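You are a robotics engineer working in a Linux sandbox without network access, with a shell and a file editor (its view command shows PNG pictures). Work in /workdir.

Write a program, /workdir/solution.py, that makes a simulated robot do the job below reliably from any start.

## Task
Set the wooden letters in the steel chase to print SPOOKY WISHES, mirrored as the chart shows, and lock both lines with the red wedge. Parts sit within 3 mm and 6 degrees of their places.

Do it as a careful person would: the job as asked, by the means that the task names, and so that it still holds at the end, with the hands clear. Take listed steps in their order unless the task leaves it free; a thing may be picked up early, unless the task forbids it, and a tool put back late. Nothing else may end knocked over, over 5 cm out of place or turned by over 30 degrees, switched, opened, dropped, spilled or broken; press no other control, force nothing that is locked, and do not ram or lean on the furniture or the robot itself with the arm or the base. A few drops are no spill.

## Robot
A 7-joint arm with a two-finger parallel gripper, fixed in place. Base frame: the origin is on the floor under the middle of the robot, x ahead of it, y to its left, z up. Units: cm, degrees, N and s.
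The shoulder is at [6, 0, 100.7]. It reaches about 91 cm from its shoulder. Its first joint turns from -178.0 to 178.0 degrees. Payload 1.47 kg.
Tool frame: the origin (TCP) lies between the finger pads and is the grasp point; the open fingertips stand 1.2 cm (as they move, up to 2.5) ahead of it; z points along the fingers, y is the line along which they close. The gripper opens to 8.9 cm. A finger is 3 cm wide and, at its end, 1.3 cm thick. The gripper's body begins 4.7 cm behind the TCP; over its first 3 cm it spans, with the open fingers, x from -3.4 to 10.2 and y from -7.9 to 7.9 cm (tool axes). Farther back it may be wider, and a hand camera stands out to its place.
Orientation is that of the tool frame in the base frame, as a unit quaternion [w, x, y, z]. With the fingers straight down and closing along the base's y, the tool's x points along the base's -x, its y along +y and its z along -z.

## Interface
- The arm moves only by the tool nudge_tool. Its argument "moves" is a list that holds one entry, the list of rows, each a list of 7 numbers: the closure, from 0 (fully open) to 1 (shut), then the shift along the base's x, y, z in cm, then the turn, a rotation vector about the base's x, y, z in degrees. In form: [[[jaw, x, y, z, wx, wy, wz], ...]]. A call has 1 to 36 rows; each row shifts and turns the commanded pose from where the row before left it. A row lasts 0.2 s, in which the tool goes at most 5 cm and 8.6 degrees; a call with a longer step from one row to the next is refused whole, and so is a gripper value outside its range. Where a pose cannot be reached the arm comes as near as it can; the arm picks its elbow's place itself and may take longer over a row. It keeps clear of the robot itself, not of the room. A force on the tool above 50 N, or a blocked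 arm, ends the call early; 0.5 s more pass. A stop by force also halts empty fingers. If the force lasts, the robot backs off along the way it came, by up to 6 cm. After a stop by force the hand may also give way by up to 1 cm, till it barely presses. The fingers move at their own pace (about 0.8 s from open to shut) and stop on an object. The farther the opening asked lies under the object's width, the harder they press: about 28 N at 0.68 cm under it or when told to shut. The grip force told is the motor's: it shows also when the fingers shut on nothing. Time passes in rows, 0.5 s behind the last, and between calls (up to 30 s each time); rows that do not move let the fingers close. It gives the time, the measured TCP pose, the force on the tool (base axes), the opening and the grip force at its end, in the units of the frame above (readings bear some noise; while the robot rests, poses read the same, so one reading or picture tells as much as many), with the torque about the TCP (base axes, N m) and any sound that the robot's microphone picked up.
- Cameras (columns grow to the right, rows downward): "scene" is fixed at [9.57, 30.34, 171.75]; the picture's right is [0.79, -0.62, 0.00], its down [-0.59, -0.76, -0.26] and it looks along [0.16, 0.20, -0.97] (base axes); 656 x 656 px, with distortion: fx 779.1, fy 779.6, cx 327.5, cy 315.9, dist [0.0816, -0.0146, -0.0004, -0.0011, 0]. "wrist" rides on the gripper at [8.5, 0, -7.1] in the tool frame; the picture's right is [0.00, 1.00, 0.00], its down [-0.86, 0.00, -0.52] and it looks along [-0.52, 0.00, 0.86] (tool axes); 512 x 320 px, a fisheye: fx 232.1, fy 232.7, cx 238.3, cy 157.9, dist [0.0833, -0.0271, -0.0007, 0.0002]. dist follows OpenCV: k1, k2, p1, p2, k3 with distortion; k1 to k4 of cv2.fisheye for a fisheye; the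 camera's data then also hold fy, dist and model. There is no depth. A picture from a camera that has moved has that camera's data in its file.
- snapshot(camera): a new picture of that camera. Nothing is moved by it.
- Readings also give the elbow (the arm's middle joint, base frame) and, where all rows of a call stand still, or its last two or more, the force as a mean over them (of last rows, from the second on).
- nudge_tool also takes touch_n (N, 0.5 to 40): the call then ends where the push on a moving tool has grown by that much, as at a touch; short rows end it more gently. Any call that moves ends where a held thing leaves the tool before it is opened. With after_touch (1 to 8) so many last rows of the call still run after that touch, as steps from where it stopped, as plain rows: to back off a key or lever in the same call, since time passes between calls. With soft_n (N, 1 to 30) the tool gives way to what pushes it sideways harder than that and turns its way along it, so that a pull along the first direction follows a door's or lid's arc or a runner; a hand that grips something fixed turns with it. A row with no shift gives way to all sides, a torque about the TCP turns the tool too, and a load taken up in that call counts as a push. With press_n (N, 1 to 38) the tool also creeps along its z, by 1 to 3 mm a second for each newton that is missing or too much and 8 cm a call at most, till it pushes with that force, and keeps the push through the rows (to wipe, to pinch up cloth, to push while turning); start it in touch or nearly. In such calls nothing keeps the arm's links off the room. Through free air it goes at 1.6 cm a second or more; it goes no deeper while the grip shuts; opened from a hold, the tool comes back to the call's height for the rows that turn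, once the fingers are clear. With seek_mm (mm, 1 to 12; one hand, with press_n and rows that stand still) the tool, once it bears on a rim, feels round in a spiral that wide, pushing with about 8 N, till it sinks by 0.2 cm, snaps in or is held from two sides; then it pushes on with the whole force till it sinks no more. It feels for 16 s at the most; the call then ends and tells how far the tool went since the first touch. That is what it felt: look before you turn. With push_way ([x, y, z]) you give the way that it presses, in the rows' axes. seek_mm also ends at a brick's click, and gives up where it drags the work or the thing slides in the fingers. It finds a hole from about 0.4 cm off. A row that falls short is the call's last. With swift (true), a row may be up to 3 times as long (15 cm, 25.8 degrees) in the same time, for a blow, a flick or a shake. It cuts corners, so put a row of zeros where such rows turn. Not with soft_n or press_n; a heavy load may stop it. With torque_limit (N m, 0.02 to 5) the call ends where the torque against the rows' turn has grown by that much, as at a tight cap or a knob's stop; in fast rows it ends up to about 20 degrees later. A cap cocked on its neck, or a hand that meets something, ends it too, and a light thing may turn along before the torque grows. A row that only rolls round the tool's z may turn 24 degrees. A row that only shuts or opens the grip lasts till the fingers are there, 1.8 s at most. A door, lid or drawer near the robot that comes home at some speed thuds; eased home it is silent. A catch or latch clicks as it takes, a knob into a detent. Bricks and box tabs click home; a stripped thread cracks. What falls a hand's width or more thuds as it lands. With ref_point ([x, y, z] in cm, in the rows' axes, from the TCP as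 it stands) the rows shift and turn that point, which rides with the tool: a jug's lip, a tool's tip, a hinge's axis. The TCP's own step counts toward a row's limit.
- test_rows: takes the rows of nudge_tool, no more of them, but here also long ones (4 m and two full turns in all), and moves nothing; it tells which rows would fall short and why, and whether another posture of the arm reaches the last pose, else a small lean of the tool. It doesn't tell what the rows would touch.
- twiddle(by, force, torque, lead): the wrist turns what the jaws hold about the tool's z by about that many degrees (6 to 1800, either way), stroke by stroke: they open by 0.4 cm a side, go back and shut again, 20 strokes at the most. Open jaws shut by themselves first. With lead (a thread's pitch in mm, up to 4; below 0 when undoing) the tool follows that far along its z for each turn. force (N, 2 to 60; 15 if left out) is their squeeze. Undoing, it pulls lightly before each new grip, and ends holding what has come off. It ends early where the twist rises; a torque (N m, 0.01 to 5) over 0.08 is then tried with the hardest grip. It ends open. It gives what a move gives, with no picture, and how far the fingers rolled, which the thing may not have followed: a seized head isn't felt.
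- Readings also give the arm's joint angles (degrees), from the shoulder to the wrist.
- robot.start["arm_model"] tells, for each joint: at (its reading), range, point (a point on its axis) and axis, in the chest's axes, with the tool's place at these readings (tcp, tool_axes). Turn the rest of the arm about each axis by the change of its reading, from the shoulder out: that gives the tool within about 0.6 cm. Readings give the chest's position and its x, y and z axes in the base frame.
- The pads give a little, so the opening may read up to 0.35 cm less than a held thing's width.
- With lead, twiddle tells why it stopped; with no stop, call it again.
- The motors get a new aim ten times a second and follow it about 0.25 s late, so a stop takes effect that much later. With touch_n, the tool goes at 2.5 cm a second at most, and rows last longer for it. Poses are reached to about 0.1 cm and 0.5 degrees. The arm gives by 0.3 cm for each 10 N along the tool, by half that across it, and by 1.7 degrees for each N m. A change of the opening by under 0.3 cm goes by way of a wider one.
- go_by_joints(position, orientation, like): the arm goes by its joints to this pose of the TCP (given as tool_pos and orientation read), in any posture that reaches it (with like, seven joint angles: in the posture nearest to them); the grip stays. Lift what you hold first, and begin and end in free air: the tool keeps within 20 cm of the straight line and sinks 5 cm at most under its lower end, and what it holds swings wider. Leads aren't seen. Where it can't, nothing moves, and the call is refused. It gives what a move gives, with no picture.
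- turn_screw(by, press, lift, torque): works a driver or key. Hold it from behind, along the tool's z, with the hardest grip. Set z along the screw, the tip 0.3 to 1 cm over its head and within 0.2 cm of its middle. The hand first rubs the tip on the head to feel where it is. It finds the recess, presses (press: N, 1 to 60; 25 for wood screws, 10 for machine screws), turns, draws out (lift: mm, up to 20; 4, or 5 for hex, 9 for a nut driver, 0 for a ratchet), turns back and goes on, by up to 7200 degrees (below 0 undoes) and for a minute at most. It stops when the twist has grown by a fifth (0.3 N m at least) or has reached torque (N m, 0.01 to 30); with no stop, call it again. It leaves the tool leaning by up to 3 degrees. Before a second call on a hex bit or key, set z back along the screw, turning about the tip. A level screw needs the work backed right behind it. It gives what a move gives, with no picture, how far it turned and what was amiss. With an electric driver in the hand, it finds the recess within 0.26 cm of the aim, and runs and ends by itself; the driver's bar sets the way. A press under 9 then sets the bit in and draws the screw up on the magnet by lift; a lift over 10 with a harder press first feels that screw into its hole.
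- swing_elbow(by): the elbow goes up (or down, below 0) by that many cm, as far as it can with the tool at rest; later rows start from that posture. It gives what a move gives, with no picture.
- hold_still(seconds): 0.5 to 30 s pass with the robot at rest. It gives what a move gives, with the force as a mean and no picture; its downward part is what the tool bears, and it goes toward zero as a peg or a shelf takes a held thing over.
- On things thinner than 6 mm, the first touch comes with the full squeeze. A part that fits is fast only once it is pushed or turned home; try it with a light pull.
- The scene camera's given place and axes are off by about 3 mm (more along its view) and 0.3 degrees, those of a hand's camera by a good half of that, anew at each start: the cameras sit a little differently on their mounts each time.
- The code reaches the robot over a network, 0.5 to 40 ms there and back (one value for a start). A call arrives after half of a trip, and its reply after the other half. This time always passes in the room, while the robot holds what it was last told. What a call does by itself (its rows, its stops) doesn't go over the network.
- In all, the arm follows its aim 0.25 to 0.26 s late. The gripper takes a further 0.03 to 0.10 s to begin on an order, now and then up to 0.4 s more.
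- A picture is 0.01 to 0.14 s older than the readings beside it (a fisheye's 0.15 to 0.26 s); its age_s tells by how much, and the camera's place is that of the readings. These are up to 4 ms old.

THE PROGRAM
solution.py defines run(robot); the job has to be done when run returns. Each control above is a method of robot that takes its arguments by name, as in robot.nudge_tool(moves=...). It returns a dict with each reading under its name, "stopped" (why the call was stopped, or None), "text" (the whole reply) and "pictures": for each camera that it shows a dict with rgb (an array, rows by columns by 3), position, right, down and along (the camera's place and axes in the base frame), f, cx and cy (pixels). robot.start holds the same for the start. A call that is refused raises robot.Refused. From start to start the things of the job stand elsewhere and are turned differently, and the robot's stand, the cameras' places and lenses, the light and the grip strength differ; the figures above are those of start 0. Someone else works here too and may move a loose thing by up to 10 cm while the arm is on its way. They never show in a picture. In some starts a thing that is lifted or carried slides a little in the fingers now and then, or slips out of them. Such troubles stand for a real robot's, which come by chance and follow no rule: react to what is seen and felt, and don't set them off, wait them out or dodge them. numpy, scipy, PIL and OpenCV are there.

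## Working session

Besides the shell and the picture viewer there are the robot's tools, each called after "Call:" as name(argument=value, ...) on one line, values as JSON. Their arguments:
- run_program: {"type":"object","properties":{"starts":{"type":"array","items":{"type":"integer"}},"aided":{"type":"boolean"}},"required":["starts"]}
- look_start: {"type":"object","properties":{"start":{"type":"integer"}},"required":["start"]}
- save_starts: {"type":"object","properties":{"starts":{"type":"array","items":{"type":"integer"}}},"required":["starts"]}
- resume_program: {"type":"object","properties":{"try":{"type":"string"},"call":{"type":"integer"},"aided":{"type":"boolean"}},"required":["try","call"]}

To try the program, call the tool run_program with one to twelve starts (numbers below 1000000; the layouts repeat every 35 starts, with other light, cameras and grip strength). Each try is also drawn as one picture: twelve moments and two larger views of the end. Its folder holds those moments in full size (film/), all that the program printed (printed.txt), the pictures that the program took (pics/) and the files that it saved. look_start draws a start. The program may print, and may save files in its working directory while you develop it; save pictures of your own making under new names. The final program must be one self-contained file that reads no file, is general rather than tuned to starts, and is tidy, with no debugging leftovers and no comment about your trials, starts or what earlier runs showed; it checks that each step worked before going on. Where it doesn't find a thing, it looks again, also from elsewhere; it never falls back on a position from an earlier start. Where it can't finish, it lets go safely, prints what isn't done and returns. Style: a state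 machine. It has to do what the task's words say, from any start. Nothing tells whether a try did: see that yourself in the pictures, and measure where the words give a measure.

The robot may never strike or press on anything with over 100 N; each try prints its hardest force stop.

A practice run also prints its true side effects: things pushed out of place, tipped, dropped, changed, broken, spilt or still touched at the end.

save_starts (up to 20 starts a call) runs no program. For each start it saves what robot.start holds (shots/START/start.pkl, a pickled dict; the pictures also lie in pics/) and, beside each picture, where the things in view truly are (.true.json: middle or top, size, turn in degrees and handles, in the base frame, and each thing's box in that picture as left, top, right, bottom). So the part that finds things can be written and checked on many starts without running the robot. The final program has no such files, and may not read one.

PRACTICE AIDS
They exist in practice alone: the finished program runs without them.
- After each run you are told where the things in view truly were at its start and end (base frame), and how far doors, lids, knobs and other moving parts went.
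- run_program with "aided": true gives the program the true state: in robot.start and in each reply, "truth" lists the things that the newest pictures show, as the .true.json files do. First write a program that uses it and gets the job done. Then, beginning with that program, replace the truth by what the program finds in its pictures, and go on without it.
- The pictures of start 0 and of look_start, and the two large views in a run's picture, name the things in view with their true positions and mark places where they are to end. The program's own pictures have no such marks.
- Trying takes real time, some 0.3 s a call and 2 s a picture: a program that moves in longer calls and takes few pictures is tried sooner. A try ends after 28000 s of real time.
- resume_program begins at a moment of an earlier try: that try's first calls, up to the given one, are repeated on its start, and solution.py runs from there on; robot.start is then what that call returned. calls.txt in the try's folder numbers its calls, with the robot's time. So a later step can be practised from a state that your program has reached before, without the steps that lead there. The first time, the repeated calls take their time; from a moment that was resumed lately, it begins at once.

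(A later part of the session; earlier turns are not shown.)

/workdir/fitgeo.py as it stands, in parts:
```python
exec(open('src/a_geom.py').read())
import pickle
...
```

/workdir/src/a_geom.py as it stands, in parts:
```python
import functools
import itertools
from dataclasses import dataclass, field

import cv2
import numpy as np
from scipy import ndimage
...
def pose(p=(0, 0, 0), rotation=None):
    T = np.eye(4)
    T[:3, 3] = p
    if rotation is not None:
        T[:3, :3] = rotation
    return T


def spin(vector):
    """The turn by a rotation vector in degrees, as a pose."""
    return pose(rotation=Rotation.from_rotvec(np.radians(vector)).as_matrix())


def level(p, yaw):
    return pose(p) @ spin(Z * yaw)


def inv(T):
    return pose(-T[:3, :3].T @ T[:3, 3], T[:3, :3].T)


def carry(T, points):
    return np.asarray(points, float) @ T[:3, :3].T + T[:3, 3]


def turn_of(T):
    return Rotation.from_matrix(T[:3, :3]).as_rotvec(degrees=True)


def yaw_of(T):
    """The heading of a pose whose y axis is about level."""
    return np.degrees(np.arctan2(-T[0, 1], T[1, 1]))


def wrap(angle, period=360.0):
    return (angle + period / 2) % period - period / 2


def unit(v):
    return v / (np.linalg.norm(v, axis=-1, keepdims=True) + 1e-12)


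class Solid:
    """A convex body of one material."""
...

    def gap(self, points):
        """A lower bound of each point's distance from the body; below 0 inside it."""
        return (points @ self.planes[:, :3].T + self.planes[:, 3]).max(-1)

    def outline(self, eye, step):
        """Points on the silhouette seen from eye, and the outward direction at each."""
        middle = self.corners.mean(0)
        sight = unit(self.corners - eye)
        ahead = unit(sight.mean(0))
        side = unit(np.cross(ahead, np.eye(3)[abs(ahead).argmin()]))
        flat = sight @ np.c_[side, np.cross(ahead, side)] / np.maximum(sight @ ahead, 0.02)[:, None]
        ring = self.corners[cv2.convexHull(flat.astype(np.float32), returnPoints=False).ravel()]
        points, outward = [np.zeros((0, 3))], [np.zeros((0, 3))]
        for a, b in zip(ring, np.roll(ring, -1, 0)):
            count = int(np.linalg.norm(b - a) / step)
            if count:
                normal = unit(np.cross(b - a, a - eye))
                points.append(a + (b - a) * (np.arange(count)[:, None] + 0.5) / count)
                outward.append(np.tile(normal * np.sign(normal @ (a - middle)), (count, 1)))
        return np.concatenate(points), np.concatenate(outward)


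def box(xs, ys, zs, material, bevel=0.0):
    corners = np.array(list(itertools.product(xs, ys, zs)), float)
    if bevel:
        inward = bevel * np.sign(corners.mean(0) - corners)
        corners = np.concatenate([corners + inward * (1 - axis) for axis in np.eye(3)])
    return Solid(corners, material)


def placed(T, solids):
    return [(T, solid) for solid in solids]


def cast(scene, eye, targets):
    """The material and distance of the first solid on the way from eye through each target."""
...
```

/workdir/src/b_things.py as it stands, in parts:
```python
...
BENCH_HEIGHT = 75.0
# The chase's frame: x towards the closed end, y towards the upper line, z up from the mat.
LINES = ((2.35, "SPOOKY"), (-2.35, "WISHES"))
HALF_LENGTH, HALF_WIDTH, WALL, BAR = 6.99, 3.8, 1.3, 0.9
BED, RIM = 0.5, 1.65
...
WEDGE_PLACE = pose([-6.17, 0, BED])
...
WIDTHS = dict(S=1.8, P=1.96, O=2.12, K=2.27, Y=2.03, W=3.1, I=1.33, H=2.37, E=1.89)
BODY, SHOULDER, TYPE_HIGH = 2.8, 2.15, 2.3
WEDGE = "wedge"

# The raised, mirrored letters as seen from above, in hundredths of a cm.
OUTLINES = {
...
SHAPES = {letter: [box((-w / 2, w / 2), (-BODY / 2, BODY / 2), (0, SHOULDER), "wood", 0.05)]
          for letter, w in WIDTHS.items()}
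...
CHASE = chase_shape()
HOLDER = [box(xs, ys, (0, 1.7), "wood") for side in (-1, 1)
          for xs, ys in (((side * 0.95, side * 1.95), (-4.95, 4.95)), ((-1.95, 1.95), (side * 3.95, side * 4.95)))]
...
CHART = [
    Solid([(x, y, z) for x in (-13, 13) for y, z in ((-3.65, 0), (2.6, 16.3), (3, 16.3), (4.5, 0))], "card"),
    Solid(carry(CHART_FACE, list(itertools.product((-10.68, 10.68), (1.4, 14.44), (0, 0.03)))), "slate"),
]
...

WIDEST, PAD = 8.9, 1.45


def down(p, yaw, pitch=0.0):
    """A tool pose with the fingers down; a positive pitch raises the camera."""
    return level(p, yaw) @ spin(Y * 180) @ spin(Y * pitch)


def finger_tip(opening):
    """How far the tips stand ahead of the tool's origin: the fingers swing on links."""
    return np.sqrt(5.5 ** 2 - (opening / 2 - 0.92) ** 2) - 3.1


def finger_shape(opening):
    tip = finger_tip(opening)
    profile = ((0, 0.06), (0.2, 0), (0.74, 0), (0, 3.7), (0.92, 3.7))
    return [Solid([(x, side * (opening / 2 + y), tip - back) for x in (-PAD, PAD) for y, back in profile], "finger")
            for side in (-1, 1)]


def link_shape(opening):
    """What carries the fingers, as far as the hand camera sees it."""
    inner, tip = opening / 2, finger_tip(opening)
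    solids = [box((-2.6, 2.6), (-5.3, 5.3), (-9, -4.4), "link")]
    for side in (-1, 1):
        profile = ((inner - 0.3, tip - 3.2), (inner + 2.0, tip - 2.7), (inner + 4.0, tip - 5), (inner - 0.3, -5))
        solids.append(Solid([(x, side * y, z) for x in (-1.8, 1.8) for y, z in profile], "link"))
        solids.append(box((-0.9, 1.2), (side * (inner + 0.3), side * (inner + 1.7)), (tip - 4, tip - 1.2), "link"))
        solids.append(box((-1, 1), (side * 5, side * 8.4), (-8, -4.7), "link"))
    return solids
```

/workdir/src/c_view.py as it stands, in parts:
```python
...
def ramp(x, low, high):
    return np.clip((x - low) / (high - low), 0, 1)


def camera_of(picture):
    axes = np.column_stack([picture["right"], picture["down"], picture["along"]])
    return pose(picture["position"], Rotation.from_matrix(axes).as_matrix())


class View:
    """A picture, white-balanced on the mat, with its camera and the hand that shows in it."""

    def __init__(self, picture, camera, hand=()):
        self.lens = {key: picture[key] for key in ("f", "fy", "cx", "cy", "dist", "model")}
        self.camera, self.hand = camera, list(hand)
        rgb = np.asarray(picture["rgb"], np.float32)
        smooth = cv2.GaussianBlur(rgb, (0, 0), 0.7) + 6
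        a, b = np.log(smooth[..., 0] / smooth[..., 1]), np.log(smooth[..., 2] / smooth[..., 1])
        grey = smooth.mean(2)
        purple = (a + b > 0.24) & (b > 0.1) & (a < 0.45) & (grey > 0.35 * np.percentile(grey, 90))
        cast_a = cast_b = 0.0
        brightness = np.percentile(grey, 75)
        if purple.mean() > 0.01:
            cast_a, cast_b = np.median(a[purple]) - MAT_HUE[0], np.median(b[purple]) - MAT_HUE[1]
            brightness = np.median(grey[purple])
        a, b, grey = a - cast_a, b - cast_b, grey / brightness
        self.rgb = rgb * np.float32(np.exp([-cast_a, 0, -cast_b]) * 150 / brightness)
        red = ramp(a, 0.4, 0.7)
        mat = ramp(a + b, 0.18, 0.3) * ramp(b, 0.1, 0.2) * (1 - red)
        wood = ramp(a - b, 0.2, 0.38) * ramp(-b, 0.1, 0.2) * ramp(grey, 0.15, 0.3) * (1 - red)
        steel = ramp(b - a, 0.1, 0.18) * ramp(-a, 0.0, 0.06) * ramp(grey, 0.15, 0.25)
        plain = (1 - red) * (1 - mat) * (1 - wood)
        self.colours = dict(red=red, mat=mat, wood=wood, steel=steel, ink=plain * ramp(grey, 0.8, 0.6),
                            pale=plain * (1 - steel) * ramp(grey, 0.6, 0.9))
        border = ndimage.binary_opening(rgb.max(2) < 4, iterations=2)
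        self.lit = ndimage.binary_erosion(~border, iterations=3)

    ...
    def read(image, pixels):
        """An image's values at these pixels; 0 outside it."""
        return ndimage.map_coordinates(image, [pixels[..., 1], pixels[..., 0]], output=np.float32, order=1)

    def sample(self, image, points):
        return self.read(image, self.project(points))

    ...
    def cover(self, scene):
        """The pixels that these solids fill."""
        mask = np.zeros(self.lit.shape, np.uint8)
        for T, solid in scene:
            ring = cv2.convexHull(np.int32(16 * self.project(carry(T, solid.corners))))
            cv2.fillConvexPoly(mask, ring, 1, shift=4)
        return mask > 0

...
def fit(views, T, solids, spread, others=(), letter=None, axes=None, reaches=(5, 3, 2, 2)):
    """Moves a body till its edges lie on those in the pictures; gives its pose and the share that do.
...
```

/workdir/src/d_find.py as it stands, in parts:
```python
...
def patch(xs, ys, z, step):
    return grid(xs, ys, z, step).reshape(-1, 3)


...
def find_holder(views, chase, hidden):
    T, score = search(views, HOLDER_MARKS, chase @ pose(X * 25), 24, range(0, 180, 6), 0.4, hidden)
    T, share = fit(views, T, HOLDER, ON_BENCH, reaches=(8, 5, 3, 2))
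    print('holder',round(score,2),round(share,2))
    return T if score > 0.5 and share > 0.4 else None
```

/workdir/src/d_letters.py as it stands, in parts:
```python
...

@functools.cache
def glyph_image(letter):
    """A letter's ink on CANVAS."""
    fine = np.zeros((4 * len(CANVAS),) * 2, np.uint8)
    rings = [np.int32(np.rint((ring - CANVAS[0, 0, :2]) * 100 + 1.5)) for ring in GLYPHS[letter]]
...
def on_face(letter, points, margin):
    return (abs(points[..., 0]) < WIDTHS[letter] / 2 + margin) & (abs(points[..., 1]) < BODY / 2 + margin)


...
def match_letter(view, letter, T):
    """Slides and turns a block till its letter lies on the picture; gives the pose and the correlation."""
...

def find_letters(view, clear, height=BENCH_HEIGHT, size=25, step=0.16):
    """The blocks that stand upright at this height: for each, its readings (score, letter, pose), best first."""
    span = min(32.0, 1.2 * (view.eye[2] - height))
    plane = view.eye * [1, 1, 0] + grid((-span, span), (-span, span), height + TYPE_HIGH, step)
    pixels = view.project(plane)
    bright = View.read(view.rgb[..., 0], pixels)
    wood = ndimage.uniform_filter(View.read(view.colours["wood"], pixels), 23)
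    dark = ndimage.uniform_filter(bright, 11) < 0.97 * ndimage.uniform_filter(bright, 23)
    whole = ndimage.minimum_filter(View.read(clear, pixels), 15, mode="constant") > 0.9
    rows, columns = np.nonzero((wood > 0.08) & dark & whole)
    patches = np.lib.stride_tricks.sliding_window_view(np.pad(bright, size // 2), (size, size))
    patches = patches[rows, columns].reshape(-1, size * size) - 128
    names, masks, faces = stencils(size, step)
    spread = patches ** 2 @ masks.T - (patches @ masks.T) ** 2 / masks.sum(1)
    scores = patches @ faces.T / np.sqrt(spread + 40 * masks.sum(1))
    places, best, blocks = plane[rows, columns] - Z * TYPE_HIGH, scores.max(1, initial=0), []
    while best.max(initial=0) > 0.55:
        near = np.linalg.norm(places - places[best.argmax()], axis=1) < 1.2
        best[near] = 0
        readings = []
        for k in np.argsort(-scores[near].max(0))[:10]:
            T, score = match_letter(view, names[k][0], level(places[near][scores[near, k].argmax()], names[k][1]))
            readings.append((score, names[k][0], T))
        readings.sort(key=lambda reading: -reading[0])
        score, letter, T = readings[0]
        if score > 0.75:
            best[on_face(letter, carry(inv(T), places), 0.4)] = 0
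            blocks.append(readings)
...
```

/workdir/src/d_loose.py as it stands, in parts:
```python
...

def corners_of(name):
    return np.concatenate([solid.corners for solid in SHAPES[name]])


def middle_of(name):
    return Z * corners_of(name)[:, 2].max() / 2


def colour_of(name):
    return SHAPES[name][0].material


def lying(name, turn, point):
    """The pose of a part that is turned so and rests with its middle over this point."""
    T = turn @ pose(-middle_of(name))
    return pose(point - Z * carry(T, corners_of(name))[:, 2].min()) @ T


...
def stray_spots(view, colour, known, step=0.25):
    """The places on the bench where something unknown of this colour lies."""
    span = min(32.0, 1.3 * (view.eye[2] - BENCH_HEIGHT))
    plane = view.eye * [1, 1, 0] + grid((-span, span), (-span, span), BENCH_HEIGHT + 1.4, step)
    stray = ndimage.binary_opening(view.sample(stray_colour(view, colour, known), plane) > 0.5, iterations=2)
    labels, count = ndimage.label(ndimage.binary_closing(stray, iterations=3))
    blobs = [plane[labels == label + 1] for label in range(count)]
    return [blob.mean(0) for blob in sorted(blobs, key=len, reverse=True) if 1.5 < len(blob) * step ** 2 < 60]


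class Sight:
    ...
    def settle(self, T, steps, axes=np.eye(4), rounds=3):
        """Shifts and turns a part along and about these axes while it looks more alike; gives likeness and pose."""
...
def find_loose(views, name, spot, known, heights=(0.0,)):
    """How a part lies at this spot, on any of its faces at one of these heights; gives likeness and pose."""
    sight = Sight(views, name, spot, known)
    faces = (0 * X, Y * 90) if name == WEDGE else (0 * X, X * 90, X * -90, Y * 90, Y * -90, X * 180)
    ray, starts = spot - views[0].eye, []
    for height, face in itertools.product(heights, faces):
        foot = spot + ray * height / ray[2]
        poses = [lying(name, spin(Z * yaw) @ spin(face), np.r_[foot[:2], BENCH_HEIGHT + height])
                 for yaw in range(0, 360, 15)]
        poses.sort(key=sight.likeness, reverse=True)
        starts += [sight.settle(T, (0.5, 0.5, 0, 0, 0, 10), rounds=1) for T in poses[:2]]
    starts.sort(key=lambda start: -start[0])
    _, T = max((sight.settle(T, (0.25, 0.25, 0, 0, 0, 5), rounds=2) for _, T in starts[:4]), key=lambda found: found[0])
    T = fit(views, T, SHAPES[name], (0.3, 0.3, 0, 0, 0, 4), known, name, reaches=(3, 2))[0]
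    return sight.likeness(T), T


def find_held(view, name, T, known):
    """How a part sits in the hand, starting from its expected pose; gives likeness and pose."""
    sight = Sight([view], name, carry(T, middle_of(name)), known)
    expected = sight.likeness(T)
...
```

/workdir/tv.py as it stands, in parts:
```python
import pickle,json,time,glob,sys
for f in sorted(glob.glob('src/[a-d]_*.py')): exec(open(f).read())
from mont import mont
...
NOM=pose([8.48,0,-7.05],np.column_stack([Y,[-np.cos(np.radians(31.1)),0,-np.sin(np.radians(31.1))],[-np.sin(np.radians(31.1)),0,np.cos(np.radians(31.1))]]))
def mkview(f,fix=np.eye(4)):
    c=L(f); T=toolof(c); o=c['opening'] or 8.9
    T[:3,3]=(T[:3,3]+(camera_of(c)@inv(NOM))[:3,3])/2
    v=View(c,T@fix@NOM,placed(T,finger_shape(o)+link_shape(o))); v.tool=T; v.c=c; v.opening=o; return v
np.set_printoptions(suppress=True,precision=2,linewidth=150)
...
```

View /workdir/v/a.png

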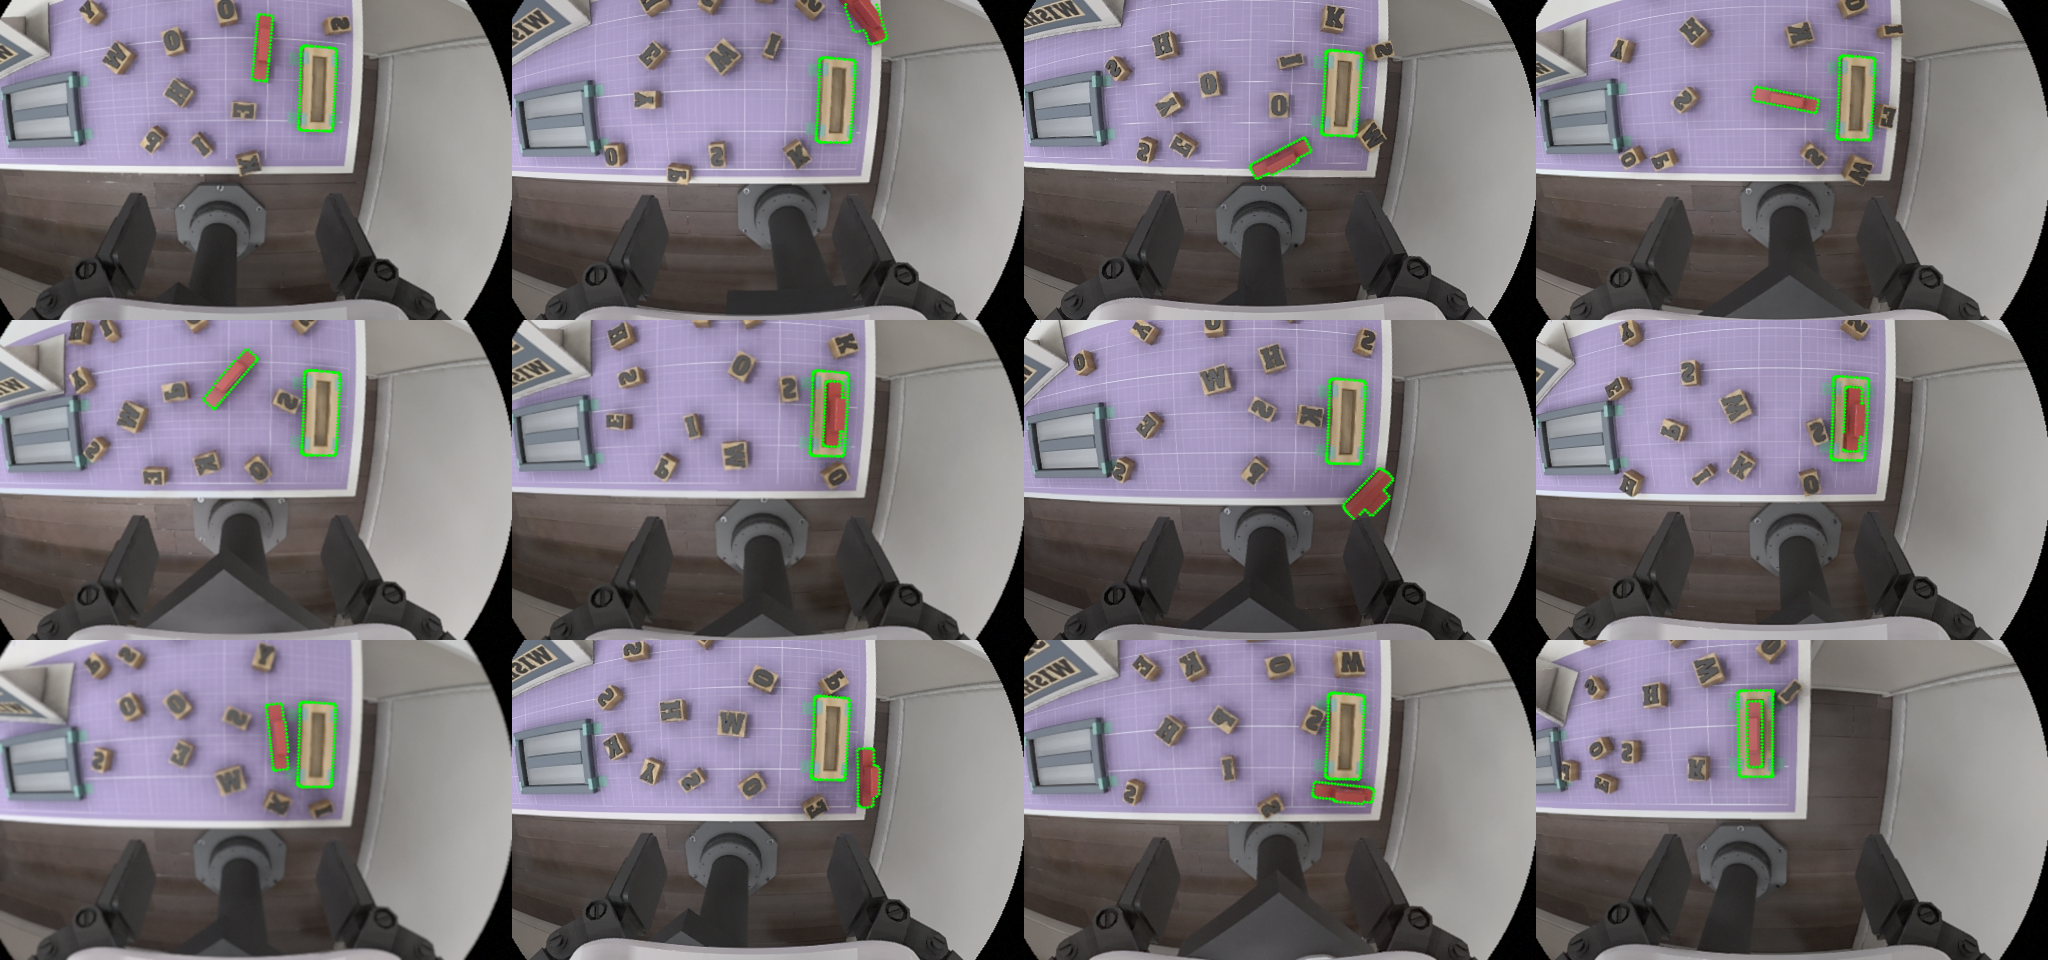

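```bash
cd /workdir && python - <<'E'
s=open('src/a_geom.py').read()
s=s.replace("import functools\nimport itertools\nfrom dataclasses import dataclass, field\n","import functools\nimport heapq\nimport itertools\nfrom collections import Counter\nfrom dataclasses import dataclass\n")
s=s.replace('''def unit(v):''','''def tilt_of(T):
    return np.degrees(np.arccos(np.clip(T[2, 2], -1, 1)))


def apart(A, B):
    """The distance and the angle between two poses."""
    return np.linalg.norm(A[:3, 3] - B[:3, 3]), np.linalg.norm(turn_of(inv(A) @ B))


def unit(v):''')
s=s.replace('''    def outline(self, eye, step):''','''    def surface(self, step):
        """Points about a step apart all over the body."""
        points = []
        for triangle in self.corners[ConvexHull(self.corners).simplices]:
            count = int(np.linalg.norm(triangle - np.roll(triangle, 1, 0), axis=1).max() / step * 1.5) + 1
            points += [np.array([i, j, count - i - j]) @ triangle / count
                       for i in range(count + 1) for j in range(count + 1 - i)]
        cells = np.unique(np.floor(np.array(points) / step), axis=0, return_index=True)[1]
        return np.r_[self.corners, np.array(points)[cells]]

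    def outline(self, eye, step):''')
s+='''class Obstacles:
    """Placed solids on the bench, made ready for many questions of distance."""

    def __init__(self, scene):
        corners = [carry(T, solid.corners) for T, solid in scene]
        self.low = np.reshape([points.min(0) for points in corners], (-1, 3))
        self.high = np.reshape([points.max(0) for points in corners], (-1, 3))
        self.planes = [solid.planes @ inv(T) for T, solid in scene]

    def clearance(self, points, enough=1.5):
        """How far the points stay from the bench and the solids, up to enough; below 0 inside one."""
        low, high = points.min(0), points.max(0)
        least = min(enough, low[2] - BENCH_HEIGHT)
        for k in np.flatnonzero(((self.low < high + enough) & (self.high > low - enough)).all(1)):
            least = min(least, (points @ self.planes[k][:, :3].T + self.planes[k][:, 3]).max(1).min())
        return least


'''
a=s.index("    def gap(self, points):"); b=s.index("    def surface(")
s=s[:a]+s[b:]
open('src/a_geom.py','w').write(s)

s=open('src/b_things.py').read()
a=s.index("def link_shape")
s=s[:a]+'''def holder_shape(opening):
    """The plates that the fingers are screwed to."""
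    inner, tip = opening / 2, finger_tip(opening)
    return [box((-0.9, 1.2), (side * (inner + 0.3), side * (inner + 1.7)), (tip - 4, tip - 1.2), "link")
            for side in (-1, 1)]


def link_shape(opening):
    """What carries the fingers, as far as the hand camera sees it."""
    inner, tip = opening / 2, finger_tip(opening)
    solids = [box((-2.6, 2.6), (-5.3, 5.3), (-9, -4.4), "link")]
    for side in (-1, 1):
        profile = ((inner - 0.3, tip - 3.2), (inner + 2.0, tip - 2.7), (inner + 4.0, tip - 5), (inner - 0.3, -5))
        solids.append(Solid([(x, side * y, z) for x in (-1.8, 1.8) for y, z in profile], "link"))
        solids.append(box((-1, 1), (side * 5, side * 8.3), (-8, -4.7), "link"))
    return solids


@functools.cache
def hand_shape(opening):
    return finger_shape(opening) + plate_shape(opening) + link_shape(opening)


@functools.cache
def wrist_points():
    """Points on the gripper's body, the camera with its bracket, and the wrist."""
    barrel = [(5 * np.cos(a), 5 * np.sin(a), z) for a in np.radians(range(0, 360, 30)) for z in (-12, -30)]
    solids = [box((-3.5, 3.5), (-5.3, 5.3), (-12, -6), "link"), box((-5.4, -3), (-3, 3), (-12.5, -7.5), "link"),
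              box((6.8, 10.2), (-1.5, 1.5), (-9.2, -5.3), "link"), box((3, 8), (-1, 1), (-12, -7.5), "link")]
    return np.concatenate([solid.surface(1.2) for solid in solids] + [Solid(barrel, "link").surface(2.0)])


@functools.cache
def hand_points(tenths):
    """Points on the fingers and on the rest of the hand, at an opening in tenths of a cm."""
    opening = tenths / 10
    fingers = np.concatenate([solid.surface(0.3) for solid in finger_shape(opening) + plate_shape(opening)])
    links = np.concatenate([solid.surface(1.0) for solid in link_shape(opening)])
    return fingers[fingers[:, 2] > finger_tip(opening) - 3], np.r_[links, wrist_points()]


def hand_at(T, opening):
    return [carry(T, points) for points in hand_points(round(opening * 10))]


'''.replace("holder_shape","plate_shape")
s=s.replace("WIDEST, PAD = 8.9, 1.45\n","WIDEST, PAD = 8.9, 1.45\nMOUNT = pose([8.48, 0, -7.05]) @ spin(Y * -31.1) @ spin(Z * 90)  # the hand camera's nominal place\n")
s=s.replace('''WEDGE = "wedge"
''','''WEDGE = "wedge"
EITHER_WAY = ("O", "I", "H", WEDGE)  # the same after half a turn
''')
s=s.replace("LINES = ((2.35","BACK = 19.0  # behind this line the desk's own things stand\nLINES = ((2.35")
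open('src/b_things.py','w').write(s)

s=open('src/c_view.py').read()
s=s.replace('''    def __init__(self, picture, camera, hand=()):''','''    def __init__(self, picture, camera, tool=None, opening=WIDEST):''')
s=s.replace('''        self.camera, self.hand = camera, list(hand)
''','''        self.camera, self.tool = camera, tool
        self.hand = [] if tool is None else placed(tool, hand_shape(round(opening, 2)))
''')
open('src/c_view.py','w').write(s)

s=open('src/d_find.py').read()
s=s.replace("    print('holder',round(score,2),round(share,2))\n","")
open('src/d_find.py','w').write(s)

s=open('src/d_loose.py').read()
s=s.replace('''        starts += [sight.settle(T, (0.5, 0.5, 0, 0, 0, 10), rounds=1) for T in poses[:2]]
    starts.sort(key=lambda start: -start[0])
    _, T = max((sight.settle(T, (0.25, 0.25, 0, 0, 0, 5), rounds=2) for _, T in starts[:4]), key=lambda found: found[0])
''','''        starts += [sight.settle(T, (0.5, 0.5, 0, 0, 0, 10), rounds=1) for T in poses[:2]]
    obstacles = Obstacles(known)

    def merit(found):
        """Likeness, less for a part that floats or sinks into something."""
        return found[0] - 0.3 * max(0.0, abs(obstacles.clearance(carry(found[1], points_of(name)))) - 0.1)

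    starts.sort(key=merit, reverse=True)
    _, T = max((sight.settle(T, (0.25, 0.25, 0, 0, 0, 5), rounds=2) for _, T in starts[:4]), key=merit)
''')
s=s.replace('''def corners_of(name):
    return np.concatenate([solid.corners for solid in SHAPES[name]])
''','''@functools.cache
def points_of(name):
    return np.concatenate([solid.surface(0.4) for solid in SHAPES[name]])
''').replace("corners_of","points_of")
open('src/d_loose.py','w').write(s)
s=open('tv.py').read()
s=s.replace("v=View(c,T@fix@NOM,placed(T,finger_shape(o)+link_shape(o))); v.tool=T;","v=View(c,T@fix@NOM,T,o);").replace("'src/[a-d]_*.py'","'src/[a-g]_*.py'").replace("for f in sorted(glob.glob('src/[a-g]_*.py')): exec(open(f).read())","for f in sorted(glob.glob('src/[a-g]_*.py')): exec(compile(open(f).read(),f,'exec'))")
open('tv.py','w').write(s)
E
cat > src/e_arm.py <<'E'
# ---------------------------------------------------------------- the arm

ARM_ROOT = np.array([6.0, 0.0, 100.7])
WRIST_BACK, WRIST_REACH, ROLL_LIMIT = 24.7, 71.4, 157.0


class Trouble(Exception):
    """A step did not go as planned."""


def wrist_of(T):
    return carry(T, -Z * WRIST_BACK) - ARM_ROOT


def bearing_of(offset):
    return np.degrees(np.arctan2(offset[1], offset[0]))


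def roll_of(T):
    """About where the last joint stands at a tool pose, with the elbow up."""
    forearm = (unit(wrist_of(T) * [1, 1, 0]) - 0.25 * Z) @ T[:3, :3]
    return -bearing_of(forearm)


def strain(T):
    """What a tool pose costs the arm: 0 with ease, infinite out of reach."""
    stretch, roll = np.linalg.norm(wrist_of(T)), abs(roll_of(T))
    if stretch > WRIST_REACH or roll > ROLL_LIMIT:
        return np.inf
    return 0.8 * ramp(stretch, WRIST_REACH - 2, WRIST_REACH) + 0.6 * ramp(roll, 125, ROLL_LIMIT)


def swing_between(A, B):
    """The turn about the vertical from one tool pose to another, the way round that the last joint allows."""
    way = roll_of(A) - roll_of(B) + wrap(bearing_of(wrist_of(B)) - bearing_of(wrist_of(A)))
    return way + wrap(yaw_of(B) - yaw_of(A) - way)


def leg(A, B, step, turn_step=8.0):
    """Poses from A (left out) to B in a straight line."""
    swing = swing_between(A, B)
    lean, shift = turn_of(inv(A) @ spin(-Z * swing) @ B), B[:3, 3] - A[:3, 3]
    count = int(max(np.linalg.norm(shift) / step, (abs(swing) + np.linalg.norm(lean)) / turn_step)) + 1
    return [level(A[:3, 3] + share * shift, share * swing) @ pose(rotation=A[:3, :3]) @ spin(share * lean)
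            for share in np.arange(1, count + 1) / count]


def raised(T, by):
    return pose(Z * by) @ T


class Arm:
    """The robot, with the pose that it is told (aim) and the one that it reports (tool)."""

    def __init__(self, robot):
        self.robot = robot
        self.note(robot.start)
        self.aim = self.tool
        self.jaw = max(0.0, 1 - self.opening / WIDEST)
        self.mount_errors = []

    def note(self, reply):
        w, *vector = reply["orientation"]
        self.tool = pose(reply["tool_pos"], Rotation.from_quat([*vector, w]).as_matrix())
        self.opening, self.joints = reply["opening"], reply["joint angles"]
        self.force = np.array(reply.get("mean force", reply["ft_force"]))

    def rows(self, poses):
        return [[self.jaw, *(B[:3, 3] - A[:3, 3]).tolist(), *turn_of(B @ inv(A)).tolist()]
                for A, B in zip([self.aim] + poses, poses)]

    def can_reach(self, stops):
        poses = [T for A, B in zip([self.aim] + stops, stops) for T in leg(A, B, 40, 60)]
        return "would fall short" not in self.robot.test_rows(moves=[self.rows(poses[:36])])

    def follow(self, poses, **guard):
        """Runs through the poses; tells whether the tool got to the last one."""
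        for first in range(0, len(poses), 36):
            batch = poses[first:first + 36]
            reply = self.robot.nudge_tool(moves=[self.rows(batch)], **guard)
            self.note(reply)
            if reply["stopped"] or "out of reach" in reply["text"]:
                self.aim = self.tool
                return False
            self.aim = batch[-1]
        miss = inv(self.aim) @ self.tool
        self.aim = self.aim @ pose(0.3 * miss[:3, 3]) @ spin(0.3 * turn_of(miss))
        return True

    def move(self, *stops, step=4.0, rest=2):
        """Goes through free air, halting briefly at each stop."""
        poses = [T for A, B in zip((self.aim, *stops), stops) if max(apart(A, B)) > 0.01
                 for T in leg(A, B, step) + [B]]
        if not self.follow(poses + [stops[-1]] * rest):
            raise Trouble("the arm was stopped on its way")

    def feel(self, goal, touch, step=0.2):
        """Goes slowly to the goal or till it touches; gives how far short it ends."""
        way = unit(goal[:3, 3] - self.aim[:3, 3])
        self.follow(leg(self.aim, goal, step), touch_n=touch)
        return (goal[:3, 3] - self.tool[:3, 3]) @ way

    def grip(self, opening):
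        self.jaw = float(np.clip(1 - opening / WIDEST, 0, 1))
        self.follow([self.aim])

    def elbow_up(self, T):
        """Goes by the joints to a pose high over the bench, in the posture that roll_of counts on."""
        x, y, z, w = Rotation.from_matrix(T[:3, :3]).as_quat().tolist()
        like = [float(bearing_of(wrist_of(T))), -15, 0, 115, 0, 60, float(roll_of(T))]
        self.note(self.robot.go_by_joints(position=T[:3, 3].tolist(), orientation=[w, x, y, z], like=like))
        self.aim = self.tool

    def look(self, empty=True):
        """A view from the hand camera. The first ones with empty fingers tell how the camera really sits."""
        picture = self.robot.snapshot(camera="wrist")["pictures"]["wrist"]
        tool = pose((self.tool + camera_of(picture) @ inv(MOUNT))[:3, 3] / 2, self.tool[:3, :3])
        view = View(picture, tool @ MOUNT, tool, self.opening)
        if empty and len(self.mount_errors) < 12:
            hand, view.hand = view.hand, [(T, solid) for T, solid in view.hand if solid.material != "finger"]
            seen, share = fit([view], tool, finger_shape(self.opening), (0.3, 0.3, 0.3, 0, 0, 0), axes=tool,
                              reaches=(7, 5, 3, 2))
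            view.hand = hand
            if share > 0.55:
                self.mount_errors.append((inv(seen) @ tool)[:3, 3])
        if self.mount_errors:
            view.camera = tool @ pose(np.median(self.mount_errors, 0)) @ MOUNT
        return view


E
cat > src/f_bench.py <<'E'
# ---------------------------------------------------------------- what is known of the bench

@dataclass(eq=False)
class Part:
    name: str
    pose: np.ndarray
    trust: float = 0.0

    @property
    def middle(self):
        return carry(self.pose, middle_of(self.name))

    @property
    def upright(self):
        return tilt_of(self.pose) < 12


class Bench:
    """Where the fixtures and the parts are, as far as the pictures have shown."""

    def __init__(self):
        self.chase = self.chart = self.holder = None
        self.loose, self.lines, self.wedge = [], ([], []), None

    def scene(self, without=None):
        fixtures = ((self.chase, CHASE), (self.chart, CHART), (self.holder, HOLDER))
        parts = self.loose + self.lines[0] + self.lines[1] + [self.wedge]
        bodies = [*fixtures, *((part.pose, SHAPES[part.name]) for part in parts if part not in (None, without))]
        return [(T, solid) for T, solids in bodies if T is not None for solid in solids]

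    def local(self, points):
        return carry(inv(self.chase), points)

    def intrusion(self, points):
        """How far these points reach in among the desk's own things, which are taller farther back."""
        _, back, height = self.local(points).T
        return max(0.0, np.max(back - BACK - 5 * ramp(height, 10.5, 11.5) - 20 * ramp(height, 32, 36)))

    def wanted(self):
        """The parts that can go in next, each with its line."""
        letters = [(word[len(done)], line) for line, ((_, word), done) in enumerate(zip(LINES, self.lines))
                   if len(done) < len(word)]
        return letters or ([] if self.wedge else [(WEDGE, None)])

    def missing(self):
        """The names of the parts that are still needed and not known."""
        needed = Counter("".join(word[len(done):] for (_, word), done in zip(LINES, self.lines)))
        needed[WEDGE] = self.wedge is None
        return list((needed - Counter(part.name for part in self.loose)).elements())

    def line_end(self, line):
        """How far along the chase a line is still free."""
        if not self.lines[line]:
            return HALF_LENGTH
        last = self.lines[line][-1]
        return self.local(last.pose[:3, 3])[0] - WIDTHS[last.name] / 2

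    def slack(self, line):
        """The sum of the gaps in a line."""
        return HALF_LENGTH - sum(WIDTHS[part.name] for part in self.lines[line]) - self.line_end(line)

    def shows(self, view, part):
        """Whether a part would lie open and near enough in this view."""
        top = part.middle + Z * 0.8
        offset = view.eye - top
        open_ = view.sample(view.clear(placed(self.chart, CHART)), top + patch((-1, 1), (-1, 1), 0, 1.0))
        return open_.mean() > 0.85 and np.linalg.norm(offset) < 40 and unit(offset)[2] > 0.5

    def absorb(self, view):
        """Brings the loose parts up to date with a view."""
        for part in [part for part in self.loose if self.shows(view, part)]:
            silhouette = view.cover(placed(part.pose, SHAPES[part.name])) & view.clear()
            if view.colours[colour_of(part.name)][silhouette].mean() < 0.15:
                self.loose.remove(part)
        fixtures = Obstacles(placed(self.chase, CHASE) + (placed(self.holder, HOLDER) if self.holder is not None else []))
        for score, letter, T in find_letters(view, view.clear(placed(self.chart, CHART))):
            found = Part(letter, T, score - 0.004 * np.linalg.norm(view.eye - T[:3, 3]))
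            rivals = [part for part in self.loose if np.linalg.norm(part.middle - found.middle) < 1.5]
            possible = fixtures.clearance(carry(T, [Z * 0.3])) > 0 and self.local(T[:3, 3])[1] < BACK + 8
            if possible and all(found.trust > min(part.trust, 0.82) for part in rivals):
                if rivals and rivals[0].name == letter:
                    found = rivals.pop(0)
                    found.pose, found.trust = T, score - 0.004 * np.linalg.norm(view.eye - T[:3, 3])
                else:
                    self.loose.append(found)
                self.loose = [part for part in self.loose if part not in rivals]

    def strays(self, views, colour):
        """The spots near the mat where these views show an unknown thing of this colour."""
        spots = []
        for view in reversed(views):
            for spot in stray_spots(view, colour, self.scene()):
                x, y, _ = self.local(spot)
                if -30 < x < 48 and -10 < y < BACK + 4 and all(np.linalg.norm(spot - other) > 3 for other in spots):
                    spots.append(spot)
        return spots


E
python - <<'E'
s=open('/workdir/src/d_letters.py').read()
a=s.index("        readings = []"); 
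s=s[:a]+'''        tries = [(*match_letter(view, names[k][0], level(places[near][scores[near, k].argmax()], names[k][1])),
                  names[k][0]) for k in np.argsort(-scores[near].max(0))[:10]]
        T, score, letter = max(tries, key=lambda found: found[1])
        if score > 0.78:
            best[on_face(letter, carry(inv(T), places), 0.4)] = 0
            blocks.append((score, letter, T))
    return blocks


'''
s=s.replace('''"""The blocks that stand upright at this height: for each, its readings (score, letter, pose), best first."""''','''"""The blocks that stand upright on the bench, each as score, letter and pose."""''').replace("clear, height=BENCH_HEIGHT, size","clear, size").replace("view.eye[2] - height","view.eye[2] - BENCH_HEIGHT").replace("height + TYPE_HIGH","BENCH_HEIGHT + TYPE_HIGH").replace("1.2 * (view.eye","1.5 * (view.eye")
open('/workdir/src/d_letters.py','w').write(s)
E
cat > src/f_plan.py <<'E'
# ---------------------------------------------------------------- planning

PITCHES = (0, 10, -10, 20, -20, 30, -30, 60)
DEPTHS = (0.93, 0.5, 1.4)  # of the fingertips under the top of what they grip
RELEASE = 0.6  # how far the fingers open to let go
HOVER = 2.8  # above a place in the chase: clear of the letters that stand in it
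APPROACH = 3.0  # above a grasp


@dataclass
class Grasp:
    tool: np.ndarray  # in the part's frame
    width: float
    cost: float = 0.0


@dataclass
class Plan:
    """One part's way from where it lies to a goal: in the chase, or on the mat for a better grasp."""
    part: Part
    grasp: Grasp
    pick: np.ndarray
    goal: np.ndarray
    line: object = None
    final: bool = False
    opening: float = 0.0


def nearest_axis(direction):
    index = abs(direction).argmax()
    return np.eye(3)[index] * np.sign(direction[index])


@functools.cache
def grasps_on(name, up):
    """The ways to grip a block, or the wedge's handle, from the side that is up."""
    corners, up, grasps = SHAPES[name][-1].corners, np.array(up), []
    for across in (X, -X, Y, -Y):
        if across @ up:
            continue
        frame = pose((corners.min(0) + corners.max(0)) / 2, np.column_stack([np.cross(across, up), across, up]))
        side, half, top = carry(inv(frame), corners).max(0)
        pad = np.array([(x, 0, finger_tip(2 * half) - back)
                        for x in np.linspace(-PAD, PAD, 30) for back in np.arange(0, 3, 0.1)])
        for pitch, depth in itertools.product(PITCHES, DEPTHS):
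            x, _, z = carry(down([0, 0, 0], 0, pitch), pad).T
            height = top - depth - z.min()
            x = x[abs(z + height) < top]
            flush = (side - 0.1 - x.max(), 0.1 - side - x.min())
            for offset in (*flush, *(shift - x.mean() for shift in (0, -0.5, 0.5, -1.0, 1.0))):
                held = (x + offset)[abs(x + offset) < side]
                if len(held) > 30:
                    cost = abs(pitch) * (0.02 if pitch > 0 else 0.03) + 100 / len(held) + 0.6 * abs(held.mean())
                    grasps.append(Grasp(frame @ down([offset, 0, height], 0, pitch), 2 * half, cost))
    return grasps


def grasps_of(part):
    return grasps_on(part.name, tuple(nearest_axis(part.pose[2, :3])))


def cheapest(options, extra, accept):
    """The accepted option of least cost; extra(option) adds to its given cost and is worked out on need."""
    queue = [(cost, index, False, option) for index, (cost, option) in enumerate(options) if np.isfinite(cost)]
    heapq.heapify(queue)
    while queue:
        cost, index, complete, option = heapq.heappop(queue)
        if complete and accept(option):
            return option
        if not complete and np.isfinite(cost := cost + extra(option)):
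            heapq.heappush(queue, (cost, index, True, option))
    return None


class Planner:
    """Chooses grasps, goals, viewpoints and routes that the arm reaches and that keep the hand clear."""

    def __init__(self, arm, bench):
        self.arm, self.bench = arm, bench
        self.verdicts, self.failed = {}, []

    def reachable(self, *stops):
        """Asks the robot, once for all poses that are much alike."""
        key = tuple(np.rint(np.concatenate([np.r_[T[:3, 3] / 3, T[:3, :3].ravel() * 8] for T in (self.arm.aim, *stops)])))
        if key not in self.verdicts:
            self.verdicts[key] = self.arm.can_reach(list(stops))
        return self.verdicts[key]

    def crowding(self, obstacles, T, opening, roomy=0.0):
        """What it costs that the hand stands so near other things; infinite where it would touch one."""
        fingers, body = hand_at(T, opening)
        near = obstacles.clearance(fingers)
        if near < 0.08:
            return np.inf
        far = obstacles.clearance(body)
        if far < 0.3:
            return np.inf
        return 4 * max(0.0, roomy - near) + 2 * max(0.0, 0.8 - far) + 0.5 * self.bench.intrusion(body)

    def entry(self, name, line, grasp):
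        """Where a part so held goes down into the chase and the gap that this leaves; None where it has no room."""
        if name == WEDGE:
            return self.bench.chase @ WEDGE_PLACE, 0.0
        half, gap = WIDTHS[name] / 2, 0.35
        if self.bench.lines[line]:
            fingers = hand_at(grasp.tool, grasp.width + RELEASE)[0]
            gap = max(gap, fingers[fingers[:, 2] < TYPE_HIGH, 0].max(initial=0) - half + 0.2)
        x = self.bench.line_end(line) - gap - half
        if x - half < 0.1 - HALF_LENGTH:
            return None, np.inf
        return self.bench.chase @ pose([x, LINES[line][0], BED]), gap - 0.35

    def pick_cost(self, plan, obstacles):
        """What the grasp costs where the part lies; sets how far the fingers open for it."""
        width = plan.grasp.width
        costs = {spare: self.crowding(obstacles, plan.pick, width + spare, 0.4) + 0.5 * (1.4 - spare)
                 for spare in (1.4, 0.7)}
        plan.opening = width + min(costs, key=costs.get)
        blocked = obstacles.clearance(hand_at(plan.pick, width)[0]) < 0.08
        tried = sum(np.all(np.array(apart(plan.pick, T)) < (1.5, 12)) for T in self.failed)
        return np.inf if blocked else min(costs.values()) + 2.0 * tried

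    def choose(self, part, options, held=False):
        """The best of these plans for a part; one that is held already only has to get to its goal."""
        scene = self.bench.scene(part)
        own = lambda T: placed(T, SHAPES[part.name][:-1])
        at_pick = Obstacles(scene + own(part.pose))
        at_goal = Obstacles(scene)

        def extra(plan):
            spare = 0.1 + 0.3 * (held and plan.final)
            cost = self.crowding(at_goal, raised(plan.goal @ plan.grasp.tool, spare), plan.grasp.width + RELEASE)
            return cost if held or not np.isfinite(cost) else cost + self.pick_cost(plan, at_pick)

        def accept(plan):
            there = [] if held else [raised(plan.pick, APPROACH), plan.pick, raised(plan.pick, APPROACH)]
            return self.reachable(*there, raised(plan.goal @ plan.grasp.tool, HOVER), plan.goal @ plan.grasp.tool)

        def effort(plan):
            distance, angle = apart(self.arm.aim, raised(plan.pick, APPROACH))
            ready = held or (distance < 2.5 and angle < 25)
            return plan.grasp.cost + strain(plan.pick) + strain(plan.goal @ plan.grasp.tool) + 0.7 * (not ready)

        return cheapest([(cost + effort(plan), plan) for cost, plan in options], extra, accept)

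    def into_chase(self, part, line, held=None):
        """A plan that sets an upright part in its place, with any grasp or the one that it is held by."""
        options = []
        for grasp in [held] if held else grasps_of(part) if part.upright else []:
            for turn in (0, 180) if part.name in EITHER_WAY else (0,):
                turned = Grasp(spin(Z * turn) @ grasp.tool, grasp.width, grasp.cost)
                goal, gap = self.entry(part.name, line, turned)
                if goal is not None:
                    options.append((min(4 * gap, 1.5), Plan(part, turned, part.pose @ grasp.tool, goal, line, True)))
        return self.choose(part, options, held is not None)

    def free_spots(self, part, count=3):
        """Roomy places on the mat, within easy reach and not far from the part."""
        spots = carry(self.bench.chase, patch((11, 33), (-4, 11), 0, 1.5))
        others = Obstacles([(raised(T, 20), solid) for T, solid in self.bench.scene(part)])
        needed = 6.0 if part.name == WEDGE else 4.5
        room = np.array([others.clearance(spot[None] + Z * 21, needed) for spot in spots])
        stretch = np.linalg.norm((spots - ARM_ROOT)[:, :2], axis=1)
        cost = needed - room + 0.3 * np.maximum(abs(stretch - 53) - 7, 0) + 0.02 * np.linalg.norm(spots - part.middle, axis=1)
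        cost[room < needed - 2.3] = np.inf
        chosen = []
        while len(chosen) < count and np.isfinite(cost.min()):
            chosen.append((cost.min(), spots[cost.argmin()]))
            cost[np.linalg.norm(spots - chosen[-1][1], axis=1) < 4] = np.inf
        return chosen

    def onto_mat(self, part, line=None, held=None, righting=False):
        """A plan that puts a part down in the open; righting turns it a quarter towards standing upright."""
        spots, options = self.free_spots(part), []
        up = nearest_axis(part.pose[2, :3])
        for grasp in [held] if held else grasps_of(part):
            across = nearest_axis(grasp.tool[:3, 1])
            ups = [side for side in (np.cross(across, up), np.cross(up, across)) if side[2] > up[2]] if righting else [up]
            for top, (cost, spot), heading in itertools.product(ups, spots, (180, 135, 225, 90, 270)):
                if (top @ grasp.tool[:3, 2]) < -0.45:
                    turn = pose(rotation=np.array([np.cross(across, top), across, top]))
                    goal = lying(part.name, spin(Z * (bearing_of(spot - ARM_ROOT) + heading)) @ turn, spot)
                    swing = abs(wrap(yaw_of(goal @ grasp.tool) - yaw_of(part.pose @ grasp.tool)))
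                    options.append((cost + swing / 400 + abs(heading - 180) / 200,
                                    Plan(part, grasp, part.pose @ grasp.tool, goal, line)))
        return self.choose(part, options, held is not None)

    def push(self, part):
        """The tool's pose behind a letter in the chase, to push it along with shut fingers; or None."""
        obstacles, options = Obstacles(self.bench.scene(part)), []
        for grasp in grasps_of(part):
            fingers = hand_at(grasp.tool, 0)[0]
            lead = fingers[fingers[:, 2] < TYPE_HIGH, 0].max(initial=-np.inf)
            if np.isfinite(lead):
                T = part.pose @ pose([-WIDTHS[part.name] / 2 - lead - 0.35, 0, 0.1]) @ grasp.tool
                options.append((grasp.cost + strain(T) + apart(T, self.arm.aim)[1] / 100, T))
        ahead = pose(self.bench.chase[:3, 0] * 2)
        return cheapest(options, lambda T: self.crowding(obstacles, T, 0) + self.crowding(obstacles, ahead @ T, 0),
                        lambda T: self.reachable(raised(T, HOVER), T, ahead @ T))

    def viewpoint(self, point, distance, unlike=None):
        """A tool pose whose camera has a point in plain sight, from another side than unlike; or None."""
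        obstacles, options = Obstacles(self.bench.scene()), []
        for turn, pitch in itertools.product(range(0, 360, 30), (22, 10, -5, 35)):
            T = down([0, 0, 0], yaw_of(self.bench.chase) + turn, pitch)
            sight = T[:3, :3] @ unit(Z - 0.4 * X)
            T[:3, 3] = point - distance * sight - T[:3, :3] @ MOUNT[:3, 3]
            cost = strain(T) + abs(swing_between(self.arm.aim, T)) / 150 + abs(pitch - 22) / 25
            if unlike is not None:
                cost += 8 * max(0.0, 0.7 - np.linalg.norm(unit(point - unlike) - sight))
            options.append((cost, T))

        def extra(T):
            fingers, body = hand_at(T, self.arm.opening)
            eye = carry(T, MOUNT[:3, 3])
            hidden = cast(placed(self.bench.chart, CHART), eye, point[None])[1][0] < distance
            tight = min(obstacles.clearance(fingers), obstacles.clearance(body)) < 1.5
            return np.inf if hidden or tight else self.bench.intrusion(body)

        return cheapest(options, extra, self.reachable)

    def route(self, goal, part=None, grasp=None):
        """The stops on a low, clear way from where the tool is to the goal, with the part that it holds."""
        start, obstacles = self.arm.aim, Obstacles(self.bench.scene(part))
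        load = [] if grasp is None else [carry(inv(grasp.tool), points_of(part.name))]

        def room(T):
            groups = hand_at(T, self.arm.opening) + [carry(T, points) for points in load]
            return min(obstacles.clearance(points) for points in groups), self.bench.intrusion(groups[1])

        def clear(stops):
            poses = [T for A, B in zip([start] + stops, stops) for T in leg(A, B, 1.2, 6)]
            way = np.cumsum([np.dot(apart(A, B), (1, 0.15)) for A, B in zip([start] + poses, poses)])
            (near_start, in_start), (near_goal, in_goal) = room(start), room(goal)
            for T, gone in zip(poses, way):
                near, intrusion = room(T)
                left = way[-1] - gone
                if near < min(1.0, near_start + 0.15 * gone, near_goal + 0.15 * left) - 0.08:
                    return False
                if intrusion > 0.2 + max(0.0, in_start - 0.3 * max(0, gone - 3), in_goal - 0.3 * max(0, left - 3)):
                    return False
            return True

        def in_front(T):
            return pose(-self.bench.chase[:3, 1] * max(0.0, self.bench.local(T[:3, 3])[1] + 3)) @ T

        for lift in (0, 1.2, 2.5, 5, 9, 14, 20):
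            height = max(start[2, 3], goal[2, 3]) + lift
            A, B = raised(start, height - start[2, 3]), raised(goal, height - goal[2, 3])
            for middle in ([], [in_front(B)], [in_front(A)], [in_front(A), in_front(B)]):
                for stops in ([A, *middle, B, goal], [A, *middle, goal] if len(middle) == 2 else None):
                    if stops and clear(stops) and (not middle or self.reachable(*stops)):
                        return stops
        raise Trouble("there is no clear way for the hand")


E
```

```text
(no output)
```

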